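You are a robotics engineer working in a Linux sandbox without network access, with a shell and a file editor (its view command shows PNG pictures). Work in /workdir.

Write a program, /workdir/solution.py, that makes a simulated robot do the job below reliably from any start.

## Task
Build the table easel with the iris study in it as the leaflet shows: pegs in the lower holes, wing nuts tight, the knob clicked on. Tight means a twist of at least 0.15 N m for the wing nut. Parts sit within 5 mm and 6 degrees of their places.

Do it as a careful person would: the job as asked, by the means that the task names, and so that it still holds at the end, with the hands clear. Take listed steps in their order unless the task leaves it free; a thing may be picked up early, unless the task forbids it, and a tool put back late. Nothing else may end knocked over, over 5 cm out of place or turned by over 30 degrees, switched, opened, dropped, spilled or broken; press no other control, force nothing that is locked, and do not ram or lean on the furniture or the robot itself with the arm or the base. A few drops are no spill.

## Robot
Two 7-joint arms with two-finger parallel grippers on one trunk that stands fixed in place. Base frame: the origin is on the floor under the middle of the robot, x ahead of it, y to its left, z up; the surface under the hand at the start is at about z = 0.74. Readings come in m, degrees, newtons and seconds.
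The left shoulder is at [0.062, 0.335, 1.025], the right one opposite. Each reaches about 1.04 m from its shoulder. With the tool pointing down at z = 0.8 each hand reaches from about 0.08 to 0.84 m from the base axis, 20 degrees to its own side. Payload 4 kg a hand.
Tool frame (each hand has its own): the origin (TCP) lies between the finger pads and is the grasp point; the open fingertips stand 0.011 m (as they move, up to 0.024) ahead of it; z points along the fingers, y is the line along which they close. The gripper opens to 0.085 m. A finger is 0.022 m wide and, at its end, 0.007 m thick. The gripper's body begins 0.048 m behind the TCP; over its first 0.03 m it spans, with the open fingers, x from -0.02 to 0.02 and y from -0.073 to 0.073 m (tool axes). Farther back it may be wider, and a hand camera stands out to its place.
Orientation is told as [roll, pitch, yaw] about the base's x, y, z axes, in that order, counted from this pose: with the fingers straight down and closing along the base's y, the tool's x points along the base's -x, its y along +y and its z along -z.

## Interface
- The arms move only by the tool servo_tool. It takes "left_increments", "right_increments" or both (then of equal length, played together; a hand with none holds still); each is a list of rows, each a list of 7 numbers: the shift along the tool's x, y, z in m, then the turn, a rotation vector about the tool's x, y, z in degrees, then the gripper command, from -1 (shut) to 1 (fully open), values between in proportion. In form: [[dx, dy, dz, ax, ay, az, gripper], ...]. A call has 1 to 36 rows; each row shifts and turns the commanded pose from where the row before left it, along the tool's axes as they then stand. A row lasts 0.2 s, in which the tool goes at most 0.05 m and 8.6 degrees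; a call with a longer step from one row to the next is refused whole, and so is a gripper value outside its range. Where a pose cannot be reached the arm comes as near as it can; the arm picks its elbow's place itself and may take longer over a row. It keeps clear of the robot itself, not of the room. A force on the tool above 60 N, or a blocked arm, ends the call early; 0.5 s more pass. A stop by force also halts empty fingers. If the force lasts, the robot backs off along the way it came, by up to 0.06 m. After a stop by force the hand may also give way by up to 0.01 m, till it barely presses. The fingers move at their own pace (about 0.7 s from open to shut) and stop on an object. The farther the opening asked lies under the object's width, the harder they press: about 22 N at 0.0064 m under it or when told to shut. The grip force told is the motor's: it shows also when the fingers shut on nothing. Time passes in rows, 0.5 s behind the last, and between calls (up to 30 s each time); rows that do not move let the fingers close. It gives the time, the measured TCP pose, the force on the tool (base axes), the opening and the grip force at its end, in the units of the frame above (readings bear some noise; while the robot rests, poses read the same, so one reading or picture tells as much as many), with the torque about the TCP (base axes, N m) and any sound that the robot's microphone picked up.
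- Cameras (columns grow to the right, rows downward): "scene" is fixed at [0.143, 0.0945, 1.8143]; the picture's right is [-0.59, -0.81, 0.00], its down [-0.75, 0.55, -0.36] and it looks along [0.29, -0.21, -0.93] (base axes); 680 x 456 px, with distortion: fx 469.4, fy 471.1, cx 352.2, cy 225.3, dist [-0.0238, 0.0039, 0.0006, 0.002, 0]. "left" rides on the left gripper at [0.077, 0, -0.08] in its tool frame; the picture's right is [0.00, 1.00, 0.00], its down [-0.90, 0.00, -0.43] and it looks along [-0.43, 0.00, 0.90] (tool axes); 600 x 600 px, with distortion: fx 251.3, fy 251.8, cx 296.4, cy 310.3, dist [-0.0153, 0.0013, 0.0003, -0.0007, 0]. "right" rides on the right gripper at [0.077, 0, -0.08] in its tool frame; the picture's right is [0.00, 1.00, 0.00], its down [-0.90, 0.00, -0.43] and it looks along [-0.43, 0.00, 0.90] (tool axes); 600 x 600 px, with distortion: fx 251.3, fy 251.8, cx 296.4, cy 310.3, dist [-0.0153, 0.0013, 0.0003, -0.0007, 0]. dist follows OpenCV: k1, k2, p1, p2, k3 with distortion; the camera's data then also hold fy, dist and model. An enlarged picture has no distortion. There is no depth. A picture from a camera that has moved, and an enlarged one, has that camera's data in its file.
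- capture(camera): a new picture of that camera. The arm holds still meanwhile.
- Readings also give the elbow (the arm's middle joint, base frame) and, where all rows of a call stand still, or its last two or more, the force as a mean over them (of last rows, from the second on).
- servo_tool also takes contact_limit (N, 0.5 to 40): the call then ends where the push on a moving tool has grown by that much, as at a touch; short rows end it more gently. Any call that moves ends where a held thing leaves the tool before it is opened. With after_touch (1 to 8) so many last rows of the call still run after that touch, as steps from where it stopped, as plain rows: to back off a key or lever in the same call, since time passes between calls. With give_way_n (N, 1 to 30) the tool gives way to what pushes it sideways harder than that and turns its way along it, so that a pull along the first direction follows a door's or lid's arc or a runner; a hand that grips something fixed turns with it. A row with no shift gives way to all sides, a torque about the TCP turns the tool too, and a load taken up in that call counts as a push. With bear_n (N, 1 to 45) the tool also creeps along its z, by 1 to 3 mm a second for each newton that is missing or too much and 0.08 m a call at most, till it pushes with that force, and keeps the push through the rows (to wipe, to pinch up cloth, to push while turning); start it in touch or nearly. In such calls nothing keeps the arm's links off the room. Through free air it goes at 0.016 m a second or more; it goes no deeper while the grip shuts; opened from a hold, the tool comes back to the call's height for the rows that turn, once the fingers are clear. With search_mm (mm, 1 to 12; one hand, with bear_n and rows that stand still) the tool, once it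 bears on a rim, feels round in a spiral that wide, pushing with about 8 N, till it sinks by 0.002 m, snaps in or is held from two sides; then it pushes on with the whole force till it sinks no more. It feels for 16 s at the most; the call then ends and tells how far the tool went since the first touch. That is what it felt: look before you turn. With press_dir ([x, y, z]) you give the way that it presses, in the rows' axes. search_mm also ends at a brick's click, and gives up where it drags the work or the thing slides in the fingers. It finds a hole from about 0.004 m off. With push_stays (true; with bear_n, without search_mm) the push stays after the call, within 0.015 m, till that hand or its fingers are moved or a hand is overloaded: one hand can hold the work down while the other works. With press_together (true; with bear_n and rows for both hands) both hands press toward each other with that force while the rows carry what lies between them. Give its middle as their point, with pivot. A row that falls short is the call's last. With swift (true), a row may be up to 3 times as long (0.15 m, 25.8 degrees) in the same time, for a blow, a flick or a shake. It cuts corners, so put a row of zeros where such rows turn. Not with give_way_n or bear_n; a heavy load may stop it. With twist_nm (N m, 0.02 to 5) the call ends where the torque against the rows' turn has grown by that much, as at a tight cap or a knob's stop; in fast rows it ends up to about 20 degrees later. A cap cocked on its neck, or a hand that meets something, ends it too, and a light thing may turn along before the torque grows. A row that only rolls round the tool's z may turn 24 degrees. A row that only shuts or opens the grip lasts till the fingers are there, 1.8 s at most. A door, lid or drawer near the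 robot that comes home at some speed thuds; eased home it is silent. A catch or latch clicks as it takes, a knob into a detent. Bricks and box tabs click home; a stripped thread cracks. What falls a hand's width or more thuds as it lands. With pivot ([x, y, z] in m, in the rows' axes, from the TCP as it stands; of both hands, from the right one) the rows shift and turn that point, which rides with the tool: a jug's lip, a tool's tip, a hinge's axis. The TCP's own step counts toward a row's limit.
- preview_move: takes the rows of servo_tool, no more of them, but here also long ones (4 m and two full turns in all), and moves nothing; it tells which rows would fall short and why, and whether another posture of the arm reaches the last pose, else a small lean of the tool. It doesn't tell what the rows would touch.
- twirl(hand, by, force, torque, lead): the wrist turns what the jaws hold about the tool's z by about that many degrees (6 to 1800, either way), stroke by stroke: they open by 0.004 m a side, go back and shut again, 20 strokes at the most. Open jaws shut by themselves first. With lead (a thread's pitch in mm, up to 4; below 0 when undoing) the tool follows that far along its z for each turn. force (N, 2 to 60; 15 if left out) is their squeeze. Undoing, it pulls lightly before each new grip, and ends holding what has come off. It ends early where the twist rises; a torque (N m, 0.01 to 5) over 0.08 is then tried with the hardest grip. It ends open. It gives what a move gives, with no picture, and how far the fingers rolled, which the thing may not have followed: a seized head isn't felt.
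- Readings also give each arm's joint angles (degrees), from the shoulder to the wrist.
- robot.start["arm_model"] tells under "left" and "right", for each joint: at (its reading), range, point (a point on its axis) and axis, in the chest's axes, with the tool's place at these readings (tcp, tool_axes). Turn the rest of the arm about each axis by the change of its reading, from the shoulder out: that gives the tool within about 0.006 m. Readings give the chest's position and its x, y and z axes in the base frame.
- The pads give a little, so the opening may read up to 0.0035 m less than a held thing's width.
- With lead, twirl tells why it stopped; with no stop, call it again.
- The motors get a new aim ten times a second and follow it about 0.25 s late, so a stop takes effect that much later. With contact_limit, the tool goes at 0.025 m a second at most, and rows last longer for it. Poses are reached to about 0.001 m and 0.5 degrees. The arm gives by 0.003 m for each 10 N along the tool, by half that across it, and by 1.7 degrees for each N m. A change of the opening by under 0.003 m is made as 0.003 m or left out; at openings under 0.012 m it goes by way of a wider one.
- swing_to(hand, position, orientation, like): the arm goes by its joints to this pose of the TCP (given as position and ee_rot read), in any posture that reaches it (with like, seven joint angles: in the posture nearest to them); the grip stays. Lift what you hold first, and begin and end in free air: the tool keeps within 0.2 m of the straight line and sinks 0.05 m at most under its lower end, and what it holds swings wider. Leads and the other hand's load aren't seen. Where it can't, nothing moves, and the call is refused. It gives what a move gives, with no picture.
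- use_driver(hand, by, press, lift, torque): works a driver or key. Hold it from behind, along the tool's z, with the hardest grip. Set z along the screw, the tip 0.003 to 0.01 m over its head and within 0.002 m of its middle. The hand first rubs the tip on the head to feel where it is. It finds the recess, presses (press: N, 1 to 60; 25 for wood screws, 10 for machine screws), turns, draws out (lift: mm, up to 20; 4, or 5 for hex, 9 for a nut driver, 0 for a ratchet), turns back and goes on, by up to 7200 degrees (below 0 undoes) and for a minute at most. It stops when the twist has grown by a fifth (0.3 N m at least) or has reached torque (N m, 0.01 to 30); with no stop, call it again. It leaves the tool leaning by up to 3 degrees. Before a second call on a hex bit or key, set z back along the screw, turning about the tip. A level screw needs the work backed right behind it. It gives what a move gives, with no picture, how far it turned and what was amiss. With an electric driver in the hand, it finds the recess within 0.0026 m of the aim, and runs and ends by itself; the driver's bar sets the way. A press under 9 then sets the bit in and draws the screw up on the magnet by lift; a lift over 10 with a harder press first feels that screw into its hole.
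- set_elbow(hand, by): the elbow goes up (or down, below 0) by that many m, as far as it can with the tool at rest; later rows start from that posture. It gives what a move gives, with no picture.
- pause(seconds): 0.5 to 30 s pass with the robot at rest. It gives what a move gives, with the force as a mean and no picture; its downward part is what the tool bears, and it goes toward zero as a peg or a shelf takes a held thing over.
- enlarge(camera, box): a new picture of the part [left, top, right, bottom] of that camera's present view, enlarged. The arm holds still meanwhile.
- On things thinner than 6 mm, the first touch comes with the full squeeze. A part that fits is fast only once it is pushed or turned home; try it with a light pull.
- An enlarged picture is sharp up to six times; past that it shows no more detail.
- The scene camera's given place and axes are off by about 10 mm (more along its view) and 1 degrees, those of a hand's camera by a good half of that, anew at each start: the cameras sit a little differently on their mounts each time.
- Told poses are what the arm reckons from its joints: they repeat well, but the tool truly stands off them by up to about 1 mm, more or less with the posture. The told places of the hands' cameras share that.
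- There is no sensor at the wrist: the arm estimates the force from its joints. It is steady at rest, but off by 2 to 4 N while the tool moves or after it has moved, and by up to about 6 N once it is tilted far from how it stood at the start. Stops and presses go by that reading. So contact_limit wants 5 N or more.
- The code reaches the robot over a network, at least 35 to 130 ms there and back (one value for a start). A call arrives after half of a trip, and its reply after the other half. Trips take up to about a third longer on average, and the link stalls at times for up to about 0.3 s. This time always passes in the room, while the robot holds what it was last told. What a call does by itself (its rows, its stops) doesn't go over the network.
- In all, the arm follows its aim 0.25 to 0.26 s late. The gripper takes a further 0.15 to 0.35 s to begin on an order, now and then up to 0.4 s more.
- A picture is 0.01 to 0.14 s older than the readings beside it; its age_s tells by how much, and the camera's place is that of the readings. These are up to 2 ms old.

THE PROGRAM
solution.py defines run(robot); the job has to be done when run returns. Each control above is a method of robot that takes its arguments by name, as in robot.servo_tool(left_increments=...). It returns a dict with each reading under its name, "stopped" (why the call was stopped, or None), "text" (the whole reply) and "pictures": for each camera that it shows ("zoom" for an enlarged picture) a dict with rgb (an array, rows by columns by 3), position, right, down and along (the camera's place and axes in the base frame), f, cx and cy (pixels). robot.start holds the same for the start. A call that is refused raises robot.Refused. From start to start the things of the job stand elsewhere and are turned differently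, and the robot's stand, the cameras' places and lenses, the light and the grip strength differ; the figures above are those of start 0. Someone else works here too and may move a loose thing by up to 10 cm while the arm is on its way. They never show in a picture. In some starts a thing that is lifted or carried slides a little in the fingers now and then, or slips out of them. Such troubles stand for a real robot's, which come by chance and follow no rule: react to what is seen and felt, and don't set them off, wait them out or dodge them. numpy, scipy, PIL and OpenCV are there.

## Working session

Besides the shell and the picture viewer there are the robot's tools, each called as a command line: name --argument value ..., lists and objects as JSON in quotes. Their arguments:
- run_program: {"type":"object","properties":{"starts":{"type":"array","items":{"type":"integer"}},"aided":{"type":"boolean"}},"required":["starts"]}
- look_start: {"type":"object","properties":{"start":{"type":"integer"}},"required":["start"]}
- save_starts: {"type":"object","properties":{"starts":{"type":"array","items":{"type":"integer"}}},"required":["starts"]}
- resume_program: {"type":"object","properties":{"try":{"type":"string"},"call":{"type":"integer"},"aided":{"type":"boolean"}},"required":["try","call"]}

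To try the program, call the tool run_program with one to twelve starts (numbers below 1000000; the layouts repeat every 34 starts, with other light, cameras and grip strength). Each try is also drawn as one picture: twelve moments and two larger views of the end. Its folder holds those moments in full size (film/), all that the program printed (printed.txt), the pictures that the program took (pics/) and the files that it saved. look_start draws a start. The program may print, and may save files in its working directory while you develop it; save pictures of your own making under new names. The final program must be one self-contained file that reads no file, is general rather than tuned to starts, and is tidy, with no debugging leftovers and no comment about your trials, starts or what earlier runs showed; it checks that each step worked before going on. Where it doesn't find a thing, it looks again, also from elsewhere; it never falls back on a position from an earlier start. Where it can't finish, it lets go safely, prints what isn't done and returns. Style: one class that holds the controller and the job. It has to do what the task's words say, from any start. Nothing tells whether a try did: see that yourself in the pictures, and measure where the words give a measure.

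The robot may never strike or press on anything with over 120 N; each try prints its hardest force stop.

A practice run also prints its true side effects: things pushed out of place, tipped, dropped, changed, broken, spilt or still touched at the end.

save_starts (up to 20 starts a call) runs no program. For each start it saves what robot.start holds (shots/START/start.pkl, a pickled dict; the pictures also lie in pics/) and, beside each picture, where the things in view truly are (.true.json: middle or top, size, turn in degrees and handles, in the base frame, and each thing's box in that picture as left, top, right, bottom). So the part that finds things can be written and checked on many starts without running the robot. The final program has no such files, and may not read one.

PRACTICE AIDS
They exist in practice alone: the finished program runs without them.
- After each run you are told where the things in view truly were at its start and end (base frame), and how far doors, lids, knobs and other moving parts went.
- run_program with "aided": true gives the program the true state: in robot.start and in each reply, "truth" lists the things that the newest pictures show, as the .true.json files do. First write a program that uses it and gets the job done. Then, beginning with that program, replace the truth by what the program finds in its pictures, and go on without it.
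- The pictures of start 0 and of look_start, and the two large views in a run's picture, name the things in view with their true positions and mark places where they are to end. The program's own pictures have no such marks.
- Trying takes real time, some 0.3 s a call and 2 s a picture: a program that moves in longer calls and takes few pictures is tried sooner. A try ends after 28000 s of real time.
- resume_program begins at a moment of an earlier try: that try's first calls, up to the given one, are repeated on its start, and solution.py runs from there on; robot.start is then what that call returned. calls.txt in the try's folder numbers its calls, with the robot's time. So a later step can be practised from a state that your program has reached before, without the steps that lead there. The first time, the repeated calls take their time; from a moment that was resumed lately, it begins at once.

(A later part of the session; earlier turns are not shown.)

```bash
cd /workdir && cat src/c_vision.py src/d_parts.py
```

```text
# ---------------------------------------------------------------- pictures

def make_view(picture, camera):
    """A picture without distortion, with its camera's told pose."""
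    image = picture['rgb']
    f, centre = float(picture['f']), np.array([picture['cx'], picture['cy']], float)
    if picture.get('dist') is not None:
        lens = np.array([[f, 0, centre[0]], [0, picture.get('fy', f), centre[1]], [0, 0, 1]])
        ideal = np.array([[f, 0, centre[0]], [0, f, centre[1]], [0, 0, 1]])
        image = cv2.undistort(image, lens, np.asarray(picture['dist'], float), None, ideal)
    axes = np.stack([picture['right'], picture['down'], picture['along']], 1)
    told = frame(Rotation.from_matrix(axes).as_matrix(), picture['position'])
    return Record(camera=camera, image=image, f=f, centre=centre, told=told, pose=told,
                  size=np.array(image.shape[1::-1]), blockers=[])


def pixels(view, seen):
    """Pixels of points that are given in the camera's frame."""
    return view.centre + view.f * seen[..., :2] / np.maximum(seen[..., 2:], 1e-3)


def project(view, points):
    return pixels(view, apply(inverse(view.pose), points))


def on_plane(view, uv, height):
    uv = np.asarray(uv, float)
    rays = np.concatenate([(uv - view.centre) / view.f, np.ones(uv.shape[:-1] + (1,))], -1) @ view.pose[:3, :3].T
    return view.pose[:3, 3] + rays * ((height - view.pose[2, 3]) / np.minimum(rays[..., 2:], -1e-6))


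def hidden(points, eye, boxes, slack):
    """Whether any of the boxes, made smaller by slack, lies between each point and the eye."""
    if not len(boxes) or not len(points):
        return np.zeros(len(points), bool)
    way = eye - points
    way = np.where(np.abs(way) < 1e-9, 1e-9, way)[:, None]
    a = (boxes[:, :, 0] + slack - points[:, None]) / way
    b = (boxes[:, :, 1] - slack - points[:, None]) / way
    enter, leave = np.minimum(a, b).max(2), np.maximum(a, b).min(2)
    return ((enter < leave) & (leave > 0) & (enter < 1)).any(1)


def edge_table(form, eye):
    """The shape's edges and the outlines of its rods as seen from the eye, fillets allowed for."""
    start, end, first, second = form.start, form.end, form.first, form.second
    sight = unit(eye - (start + end) / 2)
    a, b = (first * sight).sum(1), (second * sight).sum(1)
    facing = np.where(form.convex, np.maximum(a, b) > 0.03, np.minimum(a, b) > 0.03)
    outline = form.convex & (np.minimum(a, b) <= 0)
    out = unit(np.cross(end - start, sight))
    out *= np.sign((out * (first + second)).sum(1))[:, None]
    offset = form.radius[:, None] * (np.where(outline[:, None], out, unit(first + second)) - first - second)
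    start, end = start + offset, end + offset
    for x, y, z0, z1, radius in form.rods:
        to = (eye - (x, y, 0)) * (1, 1, 0)
        near = min(radius / max(np.linalg.norm(to), 1e-6), 1.0)
        for side in (-1, 1):
            normal = near * unit(to) + side * np.sqrt(1 - near ** 2) * np.cross(UP, unit(to))
            start = np.vstack([start, (x, y, z0) + radius * normal])
            end = np.vstack([end, (x, y, z1) + radius * normal])
            facing, outline, out = np.append(facing, near < 0.5), np.append(outline, True), np.vstack([out, normal])
    return start, end, facing, outline, out


def edge_samples(view, form, pose, others=(), gap=7.0):
    """Points on the edges of a shape that the view shows; others are (boxes, pose, slack) in the way."""
    to_camera = inverse(view.pose) @ pose
    eye = inverse(to_camera)[:3, 3]
    start, end, facing, outline, out = edge_table(form, eye)
    depth = np.maximum(np.minimum(apply(to_camera, start)[:, 2], apply(to_camera, end)[:, 2]), 0.05)
    across = np.linalg.norm(np.cross(end - start, unit(eye - (start + end) / 2)), axis=1)
    spread = np.cumsum(np.minimum(view.f * across / depth / gap, 150) * facing)
    count = np.diff(np.floor(spread + 0.5), prepend=0).astype(int)
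    edge = np.repeat(np.arange(len(start)), count)
    share = (np.arange(len(edge)) - np.repeat(np.cumsum(count) - count, count) + 0.5) / np.maximum(count[edge], 1)
    points = start[edge] + share[:, None] * (end - start)[edge]
    seen = apply(to_camera, points)
    uv = pixels(view, seen)
    keep = (seen[:, 2] > 0.02) & (uv > 4).all(1) & (uv < view.size - 5).all(1)
    keep[keep] = ~hidden(points[keep] + 0.0015 * unit(eye - points[keep]), eye, form.solids,
                         0.0001 + 0.4 * form.radius.max())
    for boxes, place, slack in (*others, *view.blockers):
        into = inverse(place) @ pose
        keep[keep] = ~hidden(apply(into, points[keep]), apply(into, eye), boxes, slack)
    edge, points, uv = edge[keep], points[keep], uv[keep]
    along = unit(pixels(view, apply(to_camera, points + 1e-4 * unit(end - start)[edge])) - uv)
    normal = along[:, ::-1] * (1, -1)
    normal *= np.where(((pixels(view, apply(to_camera, points + 1e-4 * out[edge])) - uv) * normal).sum(1) < 0,
                       -1, 1)[:, None]
    return Record(points=points, uv=uv, normal=normal, edge=edge, share=share[keep], outline=outline[edge])


def slopes(view):
    """The picture's gradients along its columns and rows, with the dark tones stretched."""
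    if not hasattr(view, 'slopes'):
        image = cv2.GaussianBlur(view.image.astype(np.float32), (0, 0), 0.7)
        image = 255 * ((image + 12) / 267) ** 0.75
        view.slopes = [cv2.Scharr(image, cv2.CV_32F, *d, scale=1 / 32) for d in ((1, 0), (0, 1))]
    return view.slopes


def edge_profiles(view, samples, reach):
    """How strong an edge the picture shows at each step across each sample."""
    steps = np.arange(-reach - 1, reach + 2)
    along = samples.normal[:, ::-1] * (-1, 1)
    total = np.zeros((2, len(along), len(steps), 3), np.float32)
    for side in (-1.5, 0, 1.5):
        at = ((samples.uv + side * along)[:, None] + steps[:, None] * samples.normal[:, None]).astype(np.float32)
        for k, slope in enumerate(slopes(view)):
            total[k] += cv2.remap(slope, at[..., 0], at[..., 1], cv2.INTER_LINEAR) / 3
    across, lengthwise = (np.linalg.norm(total[0] * d[:, None, :1] + total[1] * d[:, None, 1:], axis=2)
                          for d in (samples.normal, along))
    return steps, across, lengthwise


def edge_matches(view, samples, reach, keep=3):
    """For each sample the offsets and strengths of the best picture edges within reach pixels."""
    steps, across, lengthwise = edge_profiles(view, samples, reach)
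    before, here, after = across[:, :-2], across[:, 1:-1], across[:, 2:]
    peak = (here > before) & (here >= after) & (here > 2.5) & (here > 2 * lengthwise[:, 1:-1])
    offset = steps[1:-1] + 0.5 * (before - after) / np.minimum(before - 2 * here + after, -1e-6) * peak
    strength = peak * here / (here + 8)
    best = np.argsort(-strength * np.exp(-0.5 * (offset / reach) ** 2), 1)[:, :keep]
    return np.take_along_axis(offset, best, 1), np.take_along_axis(strength, best, 1)


def fit(arrange, spread, reaches, others=lambda key, view: ()):
    """Fits numbers with the given spreads, so that the shapes' edges lie on the pictures' edges.

    arrange(numbers) lists (key, view, camera pose, shape, pose). reaches are the search widths,
    in pixels, of the rounds. The result holds the numbers, their uncertainty and, for each
    listed sight, the number of samples and the share of them that found an edge.
    """
    spread = np.asarray(spread, float)
    numbers, information, support = np.zeros(len(spread)), np.eye(len(spread)), []

    def in_camera(x):
        return [inverse(camera) @ pose for _, _, camera, _, pose in arrange(x * spread)]

    for reach in reaches:
        sights, now = arrange(numbers * spread), in_camera(numbers)
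        probes = [in_camera(numbers + 1e-3 * e) for e in np.eye(len(spread))]
        rows, offsets, strengths, weights, owners = [], [], [], [], []
        for i, (key, view, camera, form, pose) in enumerate(sights):
            view.pose = camera
            samples = edge_samples(view, form, pose, others(key, view))
            if len(samples.uv) < 6:
                continue
            row = np.zeros((len(samples.uv), len(spread)))
            for k, probe in enumerate(probes):
                if np.abs(probe[i] - now[i]).max() > 1e-13:
                    row[:, k] = ((pixels(view, apply(probe[i], samples.points)) - samples.uv)
                                 * samples.normal).sum(1) / 1e-3
            offset, strength = edge_matches(view, samples, int(np.ceil(reach)))
            rows.append(row)
            offsets.append(offset)
            strengths.append(strength)
            weights.append(1 / (1 + np.bincount(samples.edge)[samples.edge] / 8))
            owners.append(np.full(len(row), i))
        if not rows:
            support = [(0, 0.0)] * len(sights)
            break
        rows, offsets, strengths, weights, owners = map(np.concatenate, (rows, offsets, strengths, weights, owners))
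        step = np.zeros(len(spread))
        for width in np.maximum(reach * np.array([0.6, 0.45, 0.35, 0.25, 0.2, 0.2]), 0.7):
            miss = offsets - (rows @ step)[:, None]
            belief = strengths / (1 + (miss / width) ** 2) ** 2
            pick = belief.argmax(1)[:, None]
            weight = weights * np.take_along_axis(belief, pick, 1)[:, 0] / width ** 2
            information = rows.T @ (rows * weight[:, None]) + np.eye(len(spread))
            step = np.linalg.solve(information, rows.T @ (weight * np.take_along_axis(offsets, pick, 1)[:, 0]) - numbers)
        numbers = numbers + step
        found = ((np.abs(offsets - (rows @ step)[:, None]) < 1.5) & (strengths > 0)).any(1)
        support = [(int((owners == i).sum()), float(found[owners == i].mean()) if (owners == i).any() else 0.0)
                   for i in range(len(sights))]
    cover = np.linalg.inv(information) * np.outer(spread, spread)
    count = sum(n for n, _ in support)
    return Record(numbers=numbers * spread, cover=cover, error=np.sqrt(np.diag(cover)), support=support, count=count,
                  share=sum(n * s for n, s in support) / max(count, 1))


# ---------------------------------------------------------------- the parts

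def pair(make):
    """What make gives for the left and for the right side, in one list."""
    return [thing for side in (-1, 1) for thing in make(side)]


def bores(radius, height):
    return pair(lambda s: ring((70 * s, 0, 0), 2, radius, -1, True) + ring((70 * s, 0, height), 2, radius, 1, True))


def slot(floor=-1):
    return block(25, 11, (floor, 60))


def kind(form, tone, rests, grips, turns=1, heavy=False):
    """A kind of part.

    rests names the axes that may point up as it lies loose, the usual one first. grips lists the
    closing axis and the block between the pads, with 'round' where they touch it along a line only.
    Turned about its z by a turns-th of a circle, it is the same.
    """
    ups = {'z': np.eye(4), '-z': turn('x', 180), 'y': turn('x', 90), '-y': turn('x', -90),
           'x': turn('y', -90), '-x': turn('y', 90)}
    lying = []
    for name in rests.split():
        outline = apply(ups[name], corners(form.bounds))
        lying.append(shift(*-outline.mean(0)[:2], -outline[:, 2].min()) @ ups[name])
    return Record(form=form, tone=tone, rests=lying, grips=grips, heavy=heavy, grasps=None,
                  alike=np.array([turn('z', 360 * i / turns) for i in range(turns)]))


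WING = [(6.5, 1.65), (11.9, 4.1), (16.7, 12.9), (15.8, 17.7), (11.3, 17.7), (6.2, 10.1)]
KINDS = {
    'sole': kind(shape([block(210, 50, (0, 28))],
                       [slot(12)] + pair(lambda s: [block((70 * s - 15.5, 70 * s + 15.5), 60, (12, 40))])),
                 'dark', 'z -z y', [('y', block(100, 50, (0, 28))), ('z', block(100, 50, (0, 28)))], 2, heavy=True),
    'foot': kind(shape([block(30, (-85, 75), (0, 20)), block(30, 72, (0, 52))],
                       [block(40, 51, (-1, 12)), block(19, 19, (24, 60))], [(0, -66, 20, 32.5, 4)],
                       ring((0, -66, 33.5), 2, 3.3, 1) + ring((0, -66, 20), 2, 4, 1, convex=False), fillet=0.6),
                 'light', 'z x -x -z', [('x', block(30, 72, (12, 52))), ('y', block(30, 72, (20, 52)))]),
    'upright': kind(shape([block(18, 18, (0, 178))], [], [(0, 0, 178, 201, 3)],
                          pair(lambda s: ring((0, 9 * s, 58), 1, 4.4, s, True) + ring((0, 9 * s, 86), 1, 4.4, s, True))
                          + ring((0, 0, 201), 2, 2, 1), fillet=0.3),
                    'light', '-y x', [('x', block(18, 18, (0, 178))), ('y', block(18, 18, (0, 178)))], 2),
    'peg': kind(shape(rods=[(0, 0, 0, 19, 7), (0, 0, -16, 0, 4)], extra=[block(4, 4, (-17, 20))],
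                      lines=ring((0, 0, 0), 2, 7, -1) + ring((0, 0, 20), 2, 6, 1) + ring((0, 0, -17), 2, 3, -1)),
                'dark', 'y -z', [('x', block(14, 14, (0, 19)), 'round')], 12),
    'trough': kind(shape([block(176, 34, (0, 16))], [block(116, 24, (5, 30))], lines=bores(4.6, 16), fillet=0.3),
                   'light', 'z -z y', [('y', block(176, 34, (0, 16))), ('z', block(176, 34, (0, 16)))], 2),
    'ledge': kind(shape([block(190, (-40, 18), (0, 16))], [slot(), block(108, (-28, -14.4), (5, 30))]
                        + pair(lambda s: [block((70 * s - 9.5, 70 * s + 9.5), 19, 60)]), fillet=0.3),
                  'light', 'z -z y -y', [('y', block(190, (-40, 18), (0, 16))), ('z', block(190, (-40, 18), (0, 16)))]),
    'rail': kind(shape([block(176, 28.5, (0, 12))], [slot()], lines=bores(3.87, 12), fillet=0.3),
                 'light', 'z y', [('y', block(176, 28.5, (0, 12))), ('z', block(176, 28.5, (0, 12)))], 2),
    'nut': kind(shape(rods=[(0, 0, 0, 9.15, 6.5)], extra=[block(33.4, 2.5, (1.65, 17.7))],
                      lines=ring((0, 0, 0), 2, 6.5, -1) + ring((0, 0, 9.15), 2, 6.5, 1)
                      + pair(lambda s: plate([(s * x, z) for x, z in WING][::s], 2.5))),
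                'brass', 'y z', [('x', block(33.4, 13, (11, 15.1)), 'round'), ('y', block(13, 13, (0, 9.15)), 'round')], 2),
    'mast': kind(shape([block(24, 10, (0, 248))], [], [(0, 0, 248, 257, 3)], ring((0, 0, 257), 2, 2.5, 1), fillet=0.7),
                 'light', 'x y', [('y', block(24, 10, (0, 248))), ('x', block(24, 10, (0, 248)))], 2),
    'study': kind(shape([block(100, 12, (0, 147))], fillet=0.3),
                  'paper', 'z -y y x -x', [('y', block(100, 12, (121, 147)))]),
    'clamp': kind(shape([block(52, (-35, 12), (0, 18))], [block(25.5, 11.5, 60), block(60, (-28.6, -13.5), (-1, 5))],
                        fillet=0.7),
                  'light', 'z -z y -y x -x', [('x', block(52, (-35, 12), (0, 18))), ('y', block(52, (-35, 12), (0, 18))),
                                              ('z', block(52, (-35, 12), (0, 18)))]),
    'knob': kind(shape(rods=[(0, 0, 0, 13, 11)], extra=[block(8, 8, (0, 16))],
                       lines=ring((0, 0, 0), 2, 11, -1) + ring((0, 0, 13), 2, 11, 1)),
                 'dark', 'z -z y', [('x', block(22, 22, (0, 13)), 'round')], 12),
}
FINGER_ROOM = 0.007


def grasps_of(sort):
    """All the ways to pinch a kind of part: tool poses in its frame, widths, the hand's boxes and costs."""
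    if sort.grasps is not None:
        return sort.grasps
    tools, widths, costs = [], [], []
    for name, box, *touch in sort.grips:
        closing = 'xyz'.index(name)
        short, long = sorted({0, 1, 2} - {closing}, key=lambda a: box[a, 1] - box[a, 0])
        if touch:
            short, long = 1 - closing, 2
        size, width = box[:, 1] - box[:, 0], box[closing, 1] - box[closing, 0]
        spots = np.tile(box.mean(1), (int(size[long] / 0.002) + 1, 1 if touch else int(size[short] / 0.002) + 1, 1))
        spots[..., long] += np.linspace(-0.48, 0.48, spots.shape[0])[:, None] * size[long]
        spots[..., short] += 0 if touch else np.linspace(-0.45, 0.45, spots.shape[1]) * size[short]
        spots = spots.reshape(-1, 3)
        full = min(len(spots), 11 if touch else 110)
        pace = np.clip(size[long] / 8, 0.0015, 0.012)
        for angle in np.radians(np.arange(0, 360, 15)):
            z = np.cos(angle) * np.eye(3)[long] + np.sin(angle) * np.eye(3)[short]
            rotation = np.stack([np.cross(np.eye(3)[closing], z), np.eye(3)[closing], z], 1)
            depths = [np.sign(z[short]) * (size[short] / 2 - spare - 0.011 * abs(z[long]))
                      for spare in (0.0022, 0.006, 0.013, 0.022)] if abs(z[short]) > 0.01 else [0.0]
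            for depth, along in itertools.product(depths, np.arange(-size[long] / 2 - 0.006, size[long] / 2 + 0.01, pace)):
                tip = box.mean(1) + depth * np.eye(3)[short] + along * np.eye(3)[long]
                seen = (spots - tip) @ rotation
                held = spots[(np.abs(seen[:, 0]) < 0.011) & (seen[:, 2] < 0) & (seen[:, 2] > -0.034)]
                if len(held) < max(0.45 * min(full, 60), 3):
                    continue
                lever = np.linalg.norm(np.delete(held.mean(0) - sort.form.middle, closing))
                cost = 2 * (1 - min(len(held) / full, 1)) + (lever / (0.012 if sort.heavy else 0.09)) ** 2
                for flip in (0, 180):
                    tools.append(frame(rotation, tip - z * fingertip(width)) @ turn('z', flip))
                    widths.append(width)
                    costs.append(cost)
    tools, widths, costs = np.array(tools), np.array(widths), np.array(costs)
    boxes = np.array([hand_boxes(w, FINGER_ROOM) for w in np.unique(widths)])[np.unique(widths, return_inverse=True)[1]]
    fine = (costs < 4) & (clearance(placed(boxes, tools), placed(sort.form.hull, np.eye(4))[0], 0.001) > -0.0003)
    fine = np.nonzero(fine)[0][np.argsort(costs[fine], kind='stable')]
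    copies = sort.alike[:max(len(sort.alike) // 2, 1)]
    index = np.repeat(fine, len(copies))
    sort.grasps = Record(tool=(copies @ tools[fine, None]).reshape(-1, 4, 4), width=widths[index],
                         boxes=boxes[index], cost=costs[index])
    return sort.grasps


def step(name, seat, mates, leads, sights=(), stands=np.eye(4)):
    """A step of the leaflet, in the sole's frame and in mm.

    mates are the earlier steps whose parts take this one, each with the point where it enters. leads
    are the offsets that the part passes, counted back from its seat; sights its points that have to be seen.
    """
    return Record(name=name, seat=shift(*np.array(seat) * MM) @ stands, leads=np.array(leads) * MM,
                  mates=[(number, np.array(point) * MM) for number, point in mates], sights=np.array(sights) * MM)


SIDES = ((0, -70), (1, 70))
LEAFLET = (
    [step('sole', (0, 0, 0), [], [(0, 0, 30)])]
    + [step('foot', (x, 0, 0), [(0, (x, 0, 28))], [(0, 0, 32)]) for _, x in SIDES]
    + [step('upright', (x, 0, 24), [(1 + i, (x, 0, 52))], [(0, 0, 34)], [(0, 0, 0), (0, 0, -20)]) for i, x in SIDES]
    + [step('peg', (x, -9, 82), [(3 + i, (x, -9, 82))], [(0, -23, 0), (0, -45, 0)], [(0, 0, -25)], turn('x', 90))
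       for i, x in SIDES]
    + [step('trough', (0, -66, 20), [(1 + i, (x, -66, 33)) for i, x in SIDES], [(0, 0, 19), (0, -15, 45)]),
       step('ledge', (0, 0, 89), [(3 + i, (x, 0, 202)) for i, x in SIDES], [(0, 0, 142)]),
       step('rail', (0, 0, 202), [(3 + i, (x, 0, 225)) for i, x in SIDES], [(0, 0, 29)])]
    + [step('nut', (x, 0, 214), [(3 + i, (x, 0, 225))], [(0, 0, 17)]) for i, x in SIDES]
    + [step('mast', (0, 0, 12), [(9, (0, 0, 214))], [(0, 0, 208)], [(0, 0, 0), (0, 0, -20)]),
       step('study', (0, -21.2, 94), [(8, (0, -21.2, 105))], [(0, 0, 17), (0, -40, 25)]),
       step('clamp', (0, 0, 236), [(12, (0, 0, 260))], [(0, 0, 39)]),
       step('knob', (0, 0, 260), [(12, (0, 0, 269))], [(0, 0, 15)])])
```

```bash
cd /workdir && cat src/m_class.py src/n_move.py src/o_plan.py
```

```text
# ---------------------------------------------------------------- the job

class Trouble(Exception):
    """A step went amiss and has to be thought out anew."""


WIDE_OPEN = 0.085
LIFT = 0.07
HANDY = np.array([0.47, 0.0])
CAMERA = frame(Rotation.from_matrix([[0, -0.902, -0.431], [1, 0, 0], [0, -0.431, 0.902]]).as_matrix(), (0.077, 0, -0.08))
EASEL_ROOM = np.array([block(214, 54, (0, 28)), block(180, (-88, 78), (0, 52))])
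CHEST = block((-150, 155), 920, (780, 905))


class EaselBuilder:
    """Drives the robot and builds the easel."""

    def __init__(self, robot):
        self.robot, self.reply = robot, robot.start
        chest = np.array(robot.start['chest position'])
        self.hands = [Record(name=name, arm=make_arm(robot.start['arm_model'][name], chest), opening=WIDE_OPEN,
                             load=None, hold=None, mount=np.eye(4)) for name in ('left', 'right')]
        for hand in self.hands:
            hand.aim = self.tool(hand)
            hand.lens = make_view(robot.start['pictures'][hand.name], hand.name)
            hand.camera = inverse(hand.aim) @ hand.lens.told
        self.scene = make_view(robot.start['pictures']['scene'], 'scene')
        self.scene_mount = np.eye(4)
        self.height = 0.74
        self.fixtures = {'chest': placed(CHEST[None], np.eye(4))[0]}
        self.table = None
        self.site = None
        self.parts = []
        self.built = {}
        self.random = np.random.default_rng(1)

    # ------------------------------------------------------------ moving the arms

    def call(self, control, **arguments):
        reply = getattr(self.robot, control)(**arguments)
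        if 'left_position' in reply:
            self.reply = reply
        return reply

    def reading(self, hand, name):
        return np.array(self.reply[f'{hand.name}_{name}'], float)

    def tool(self, hand):
        return pose_from_reading(self.reading(hand, 'position'), self.reading(hand, 'ee_rot'))

    def joints(self, hand):
        return self.reading(hand, 'joint angles')

    def other(self, hand):
        return self.hands[hand is self.hands[0]]

    def follow(self, hand, poses, **options):
        """Leads the tool through the poses, a row for each; tells why it stopped early, if it did."""
        rows, way = [], [hand.aim]
        for pose in poses:
            for station in straight(way[-1], pose, 0.049, 8.5):
                change = inverse(way[-1]) @ station
                rows.append([*change[:3, 3].tolist(), *np.degrees(rotation_vector(change[:3, :3])).tolist(),
                             2 * hand.opening / WIDE_OPEN - 1])
                way.append(station)
        stopped = None
        for first in range(0, len(rows), 36):
            stopped = self.call('servo_tool', **{f'{hand.name}_increments': rows[first:first + 36]}, **options)['stopped']
            if stopped:
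                break
        tool, hand.aim = self.tool(hand), way[-1]
        if stopped:
            fine = [between(a, b, share) for a, b in zip(way, way[1:]) for share in np.linspace(0, 1, 21)]
            hand.aim = min(fine, key=lambda pose: np.abs(pose - tool).sum())
        distance, angle = apart(hand.aim, tool)
        if 'bear_n' in options or (distance > 0.003 or angle > 2) and np.linalg.norm(self.reading(hand, 'force')) < 5:
            hand.aim = tool
        return stopped

    def go(self, hand, pose, pace=0.04, **options):
        return self.follow(hand, straight(hand.aim, pose, pace), **options)

    def set_jaws(self, hand, opening):
        hand.opening = float(np.clip(opening, 0, WIDE_OPEN))
        self.follow(hand, [hand.aim])

    def swing(self, hand, pose, joints):
        try:
            self.call('swing_to', hand=hand.name, position=pose[:3, 3].tolist(), orientation=angles_of(pose),
                      like=joints.tolist())
        except self.robot.Refused as refusal:
            raise Trouble(f'the {hand.name} arm cannot swing there: {refusal}')
        hand.aim = self.tool(hand)

    def arm_boxes(self, hand, joints=None):
        joints = self.joints(hand) if joints is None else joints
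        return np.concatenate([placed(hand_boxes(hand.opening), forward(hand.arm, joints)[0])[0],
                               link_boxes(hand.arm, joints)[0]])

    def is_free(self, hand, stations, fixed):
        """Whether the arm and its load keep clear on the way from posture to posture."""
        path = np.concatenate([np.linspace(a, b, 2 * len(by_joints(hand.arm, a, b)) + 1)
                               for a, b in zip(stations, stations[1:])])
        tools = forward(hand.arm, path)[0]
        links = link_boxes(hand.arm, path)
        movers = placed(hand_boxes(hand.opening if hand.load is None else hand.width), tools)
        gap = clearance(links[:, 1:], fixed, 0.03)
        if hand.load is not None:
            load = placed(hand.load.sort.form.hull, tools @ hand.hold)
            gap = np.minimum(gap, [clearance(a[None], b, 0.03)[0] for a, b in zip(load, links)])
            movers = np.concatenate([movers, load], 1)
        gap = np.min([gap, clearance(movers, fixed, 0.03), lowest(movers) - self.height], 0)
        gone = np.cumsum(np.append(0, np.abs(np.diff(movers[:, :, 3], axis=0)).max((1, 2))))
        needed = np.minimum(0.02, np.minimum(gap[0] + 0.1 * gone, gap[-1] + 0.1 * (gone[-1] - gone)) - 0.002)
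        return bool((gap >= needed).all())

    def raised(self, hand, joints, by):
        """A posture near this one with the tool higher, and drawn in where the arm is too short."""
        start = forward(hand.arm, joints)[0]
        end = moved(start, by * UP)
        wrist = end[:3, 3] - end[:3, 2] * hand.arm.lengths[2] - hand.arm.shoulder
        spare = np.sqrt(max(0.71 ** 2 - wrist[2] ** 2, 0)) - np.hypot(*wrist[:2])
        path = track(hand.arm, joints, straight(start, moved(end, min(spare, 0) * unit(wrist * (1, 1, 0)))))
        return joints if path is None else path[-1]

    def detours(self, hand, start, end):
        """Postures to go by, the shortest ways first."""
        yield []
        rises = (0, 0.06, 0.13, 0.21, 0.3)
        before, after = ([self.raised(hand, joints, by) if by else joints for by in rises] for joints in (start, end))
        for i, k in sorted(itertools.product(range(5), repeat=2), key=sum)[1:]:
            yield [before[i]] * (i > 0) + [after[k]] * (k > 0)
        for _ in range(120):
            a, b = before[self.random.integers(5)], after[self.random.integers(5)]
            middle = a + (b - a) * self.random.uniform(0, 1, 7) + self.random.normal(0, 20, 7)
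            middle[1] -= self.random.uniform(0, 25)
            yield [a, np.clip(middle, hand.arm.range[:, 0] + 12, hand.arm.range[:, 1] - 12), b]

    def travel(self, hand, pose, joints):
        """Takes the tool through free air to a pose, in about this posture."""
        fixed = np.concatenate([self.obstacles(hand.load), self.arm_boxes(self.other(hand))])
        start = self.joints(hand)
        for vias in self.detours(hand, start, joints):
            if self.is_free(hand, [start, *vias, joints], fixed):
                break
        else:
            raise Trouble(f'the {hand.name} arm finds no free way')
        queue, now = [], start
        for number, (a, b) in enumerate(zip([start, *vias], [*vias, joints])):
            tools = list(forward(hand.arm, by_joints(hand.arm, a, b))[0])
            tools[-1] = pose if number == len(vias) else tools[-1]
            path = track(hand.arm, now, tools)
            if path is not None and np.abs(path[-1] - b).max() < 35:
                queue, now = queue + tools + tools[-1:], path[-1]
            else:
                self.run_through(hand, queue)
                self.swing(hand, tools[-1], b)
                queue, now = [], self.joints(hand)
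        self.run_through(hand, queue)
        if apart(self.tool(hand), pose)[0] > 0.004 or np.abs(self.joints(hand) - joints).max() > 50:
            self.swing(hand, pose, joints)

    def run_through(self, hand, poses):
        stopped = self.follow(hand, poses) if poses else None
        if stopped:
            raise Trouble(f'the {hand.name} arm was stopped: {stopped}')

    # ------------------------------------------------------------ choosing grasps

    def obstacles(self, without=None):
        return np.concatenate([*self.fixtures.values()] + [placed(part.sort.form.hull, part.pose)[0] for part in self.parts
                                                           if part is not without and part.pose is not None])

    def options(self, hand, sort, poses, index, fixed, leads=()):
        """Which of the grasps the hand can have on a part at the pose beside each, and at what cost.

        Without leads, the part goes straight up from the table and so does the empty hand. With them,
        it passes these offsets, and the empty hand may also draw back along the fingers.
        """
        grasps, arm = grasps_of(sort), hand.arm
        tools = poses @ grasps.tool[index]
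        on_table, leads = not len(leads), np.array(leads if len(leads) else [LIFT * UP])
        wrists = tools[:, :3, 3] - tools[:, :3, 2] * arm.lengths[2] - arm.shoulder
        far = np.maximum(np.linalg.norm(wrists, axis=1), np.linalg.norm(wrists + leads[-1], axis=1))
        which = np.nonzero((tools[:, 2, 2] < 0.3) & (far < 0.729))[0]
        boxes = placed(grasps.boxes[index[which]], tools[which])
        fine = (lowest(boxes[:, :4]) > self.height + 0.0016) & (lowest(boxes[:, 4:]) > self.height + 0.004)
        which, boxes = which[fine], boxes[fine]

        def gaps(boxes, offsets, against, far):
            moving = boxes.copy()
            moving[:, :, 3] += np.reshape(offsets, (-1, 1, 3))
            return clearance(moving, against, far)

        gap = np.full(len(which), 0.006)
        corners_of_way = np.vstack([np.zeros(3), leads])
        for a, b in zip(corners_of_way, leads):
            for offset in np.linspace(a, b, int(np.linalg.norm(b - a) / 0.022) + 2):
                gap = np.minimum(gap, gaps(boxes, offset, fixed, 0.006))
                which, boxes, gap = which[gap > 0.0008], boxes[gap > 0.0008], gap[gap > 0.0008]
        own = placed(grasps.boxes[index[which]], grasps.tool[index[which]])
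        exits = np.full((len(which), 3), np.nan)
        for way in ([UP * np.ones((len(which), 1))] if on_table else [UP * np.ones((len(which), 1)), -tools[which, :3, 2]]):
            free = np.ones(len(which), bool)
            for length in np.array([0.2, 0.5, 1.0]) * LIFT:
                in_part = np.einsum('nji,nj->ni', poses[which, :3, :3], way * length)
                free &= gaps(own, in_part, placed(sort.form.hull, np.eye(4))[0], 0.001) > -0.0003
                if not on_table:
                    free &= gaps(boxes, way * length, fixed, 0.002) > 0.0008
            exits[free] = way[free] * LIFT
        fine = np.isfinite(exits[:, 0])
        which, gap, exits = which[fine], gap[fine], exits[fine]
        joints = postures(arm, tools[which])
        cost, ends = strain(arm, joints), []
        for offset in [leads[-1]] + [exits] * (not on_table):
            there = tools[which]
            there[:, :3, 3] += offset
            ends.append(postures(arm, there))
            cost = np.where(np.abs(ends[-1] - joints).max(2) < 70, np.maximum(cost, strain(arm, ends[-1])), np.inf)
        best = np.argsort(cost, 1)[:, :8]
        cost = np.take_along_axis(cost, best, 1)
        cost += ((1 - gap / 0.006) ** 2 * 1.5 + 0.5 * (1 + tools[which, 2, 2]))[:, None]
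        fine = np.isfinite(cost[:, 0])
        return Record(hand=hand, which=which[fine], index=index[which][fine], pose=poses[which][fine], exit=exits[fine],
                      cost=cost[fine], joints=np.take_along_axis(ends[0], best[..., None], 1)[fine])

    def all_options(self, hand, sort, poses, index, fixed, leads=()):
        """The options for each of the grasps at each of the poses."""
        poses = np.reshape(poses, (-1, 4, 4))
        return self.options(hand, sort, np.repeat(poses, len(index), 0), np.tile(index, len(poses)), fixed, leads)

    def cheapest(self, sort, picks, places, fixed, extra=None):
        """The best move that takes a part by one of the picks and sets it down by one of the places."""
        hand, grasps = picks.hand, grasps_of(sort)
        row = np.full(len(grasps.cost), -1)
        row[picks.index] = np.arange(len(picks.index))
        k = np.nonzero(row[places.index] >= 0)[0]
        base = grasps.cost[places.index[k]] + (0 if extra is None else extra[k])
        order = np.argsort(base + places.cost[k, 0] + picks.cost[row[places.index[k]], 0])[:400]
        k, base = k[order], base[order]
        i = row[places.index[k]]
        a, b = np.nan_to_num(picks.joints[i][:, :, None]), np.nan_to_num(places.joints[k][:, None])
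        cost = base[:, None, None] + picks.cost[i][:, :, None] + places.cost[k][:, None]
        cost = cost + np.abs(a - b).max(3) / 150 + 2 * (a[..., 5] * b[..., 5] < 0)
        cost += np.abs(a - self.joints(hand)).max(3) / 400
        for flat in np.argsort(cost, None)[:60]:
            n, p, q = np.unravel_index(flat, cost.shape)
            links = link_boxes(hand.arm, [a[n, p, 0], b[n, 0, q]])[:, 1:]
            if np.isfinite(cost[n, p, q]) and clearance(links, fixed).min() > 0.03 and lowest(links).min() > self.height + 0.03:
                return Record(hand=hand, tool=grasps.tool[picks.index[i[n]]], width=grasps.width[picks.index[i[n]]],
                              pick=a[n, p, 0], place=b[n, 0, q], goal=places.pose[k[n]], exit=places.exit[k[n]],
                              cost=cost[n, p, q], step=None)
        return None

    @staticmethod
    def varied(sort, index, costs, *rests):
        """Some of the cheapest grasps, all unlike, that suit the part lying in each of these ways."""
        grasps = grasps_of(sort)
        index = index[np.argsort(grasps.cost[index] + costs)]
        for rest in rests:
            tools = rest @ grasps.tool[index]
            index = index[(lowest(placed(grasps.boxes[index], tools)) > 0.0016) & (tools[:, 2, 2] < -0.1)]
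        keys = np.round(np.hstack([grasps.tool[index, :3, 2] * 9, grasps.tool[index, :3, 1] * 9,
                                   grasps.tool[index, :3, 3] / 0.05]))
        return index[np.sort(np.unique(keys, axis=0, return_index=True)[1])][:24]

    def seatings(self, hand, part, step, fixed, index=None):
        """The options for setting a part in its seat in the easel."""
        sort, grasps = part.sort, grasps_of(part.sort)
        index = np.arange(len(grasps.cost)) if index is None else index
        if step.name == 'nut':
            index = index[grasps.tool[index, 2, 2] < -0.999]
        if step.name == 'knob':
            index = index[grasps.tool[index, 2, 2] < -0.85][:400]
        for point in step.sights:
            tools = grasps.tool[index]
            seen = apply(inverse(CAMERA), np.einsum('nji,nj->ni', tools[:, :3, :3], point - tools[:, :3, 3]))
            index = index[(seen[:, 1] < 0.58 * seen[:, 2]) & (seen[:, 1] > -seen[:, 2])]
        return self.all_options(hand, sort, self.site @ step.seat @ sort.alike, index, fixed, step.leads @ self.site[:3, :3].T)

    def spots(self, part, rest, fixed):
        """For one free spot on the table after another, the poses that the part may be laid in there."""
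        xy = np.stack(np.meshgrid(np.arange(0.24, 0.86, 0.02), np.arange(-0.6, 0.5, 0.02)), -1).reshape(-1, 2)
        points = np.column_stack([xy, np.full(len(xy), self.height + 0.004)])
        if self.site is not None:
            fixed = np.concatenate([fixed, placed(EASEL_ROOM, self.site)[0]])
        dots = placed(np.zeros((1, 3, 2)), np.array([shift(*p) for p in points]))
        room = np.minimum(clearance(dots, fixed, 0.07), self.within(points) + 0.01)
        cost = np.linalg.norm(xy - HANDY, axis=1) / 0.1 - room / 0.025 + np.where(room > 0.025, 0, np.inf)
        while np.isfinite(cost.min()):
            spot = xy[cost.argmin()]
            cost[np.linalg.norm(xy - spot, axis=1) < 0.03] = np.inf
            poses = np.array([shift(*spot, self.height) @ turn('z', yaw) @ rest for yaw in range(0, 360, 20)])
            gap = clearance(placed(part.sort.form.hull, poses), fixed, 0.03)
            edge = np.array([self.within(apply(pose, corners(part.sort.form.bounds))).min() for pose in poses])
            fine = (gap > 0.016) & (edge > 0.015)
            if fine.any():
                yield poses[fine], (0.03 - gap[fine]) / 0.02

    def within(self, points):
        """How far points lie inside the table's edges."""
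        local = apply(inverse(self.table.pose), points)
        return np.min([local[..., 0], self.table.depth - local[..., 0], -local[..., 1]], 0)

    def next_move(self, part, step):
        """The move that seats a part or, if there is none, lays it down so that there will be one."""
        sort, fixed = part.sort, self.obstacles(part)
        every = np.arange(len(grasps_of(sort).cost))
        picks = [self.all_options(hand, sort, part.pose, every, fixed) for hand in self.hands]
        moves = [self.cheapest(sort, pick, self.seatings(pick.hand, part, step, fixed, pick.index), fixed)
                 for pick in picks]
        direct = min(filter(None, moves), key=lambda move: move.cost, default=None)
        if direct:
            direct.step = step
            if direct.cost < 6:
                return direct
        staged = self.staging(part, step, picks, fixed, fixed)
        return direct if direct and (not staged or staged.cost + 1 > direct.cost) else staged

    def staging(self, part, step, picks, fixed, later):
        """The best move to a spot on the table from which the part gets on to its seat, among the later obstacles."""
        sort, grasps = part.sort, grasps_of(part.sort)
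        every = np.arange(len(grasps.cost))
        seatings = [self.seatings(hand, part, step, later, every) for hand in self.hands]
        rests = sorted(sort.rests, key=lambda rest: -round(3 * rest[2, :3] @ step.seat[2, :3]))
        for rank, rest in enumerate(rests):
            firsts = [(pick, self.varied(sort, pick.index, pick.cost[:, 0], rest)) for pick in picks]
            seconds = []
            for seating in seatings:
                costs = np.full(len(every), np.inf)
                np.minimum.at(costs, seating.index, grasps.cost[seating.index] + seating.cost[:, 0])
                seconds.append((seating.hand, self.varied(sort, seating.index, seating.cost[:, 0], rest), costs))
            if rank and not any(len(index) for _, index, _ in seconds):
                seconds = [(hand, self.varied(sort, every, 0, rest, rests[0]), grasps.cost + 3) for hand in self.hands]
            firsts, seconds = ([entry for entry in entries if len(entry[1])] for entries in (firsts, seconds))
            best, found = None, 0
            for poses, crowding in itertools.islice(self.spots(part, rest, later), 30) if firsts and seconds else ():
                then = np.full(len(poses), np.inf)
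                for hand, index, costs in seconds:
                    again = self.all_options(hand, sort, poses, index, later)
                    np.minimum.at(then, again.which // len(index), costs[again.index] + again.cost[:, 0])
                fine = np.isfinite(then)
                for pick, index in firsts if fine.any() else ():
                    places = self.all_options(pick.hand, sort, poses[fine], index, fixed)
                    move = self.cheapest(sort, pick, places, fixed, (then + crowding)[fine][places.which // len(index)])
                    if move:
                        found += 1
                        best = move if best is None or move.cost < best.cost else best
                if best and best.cost < 4 + 0.5 * found:
                    break
            if best:
                return best
        return None
```

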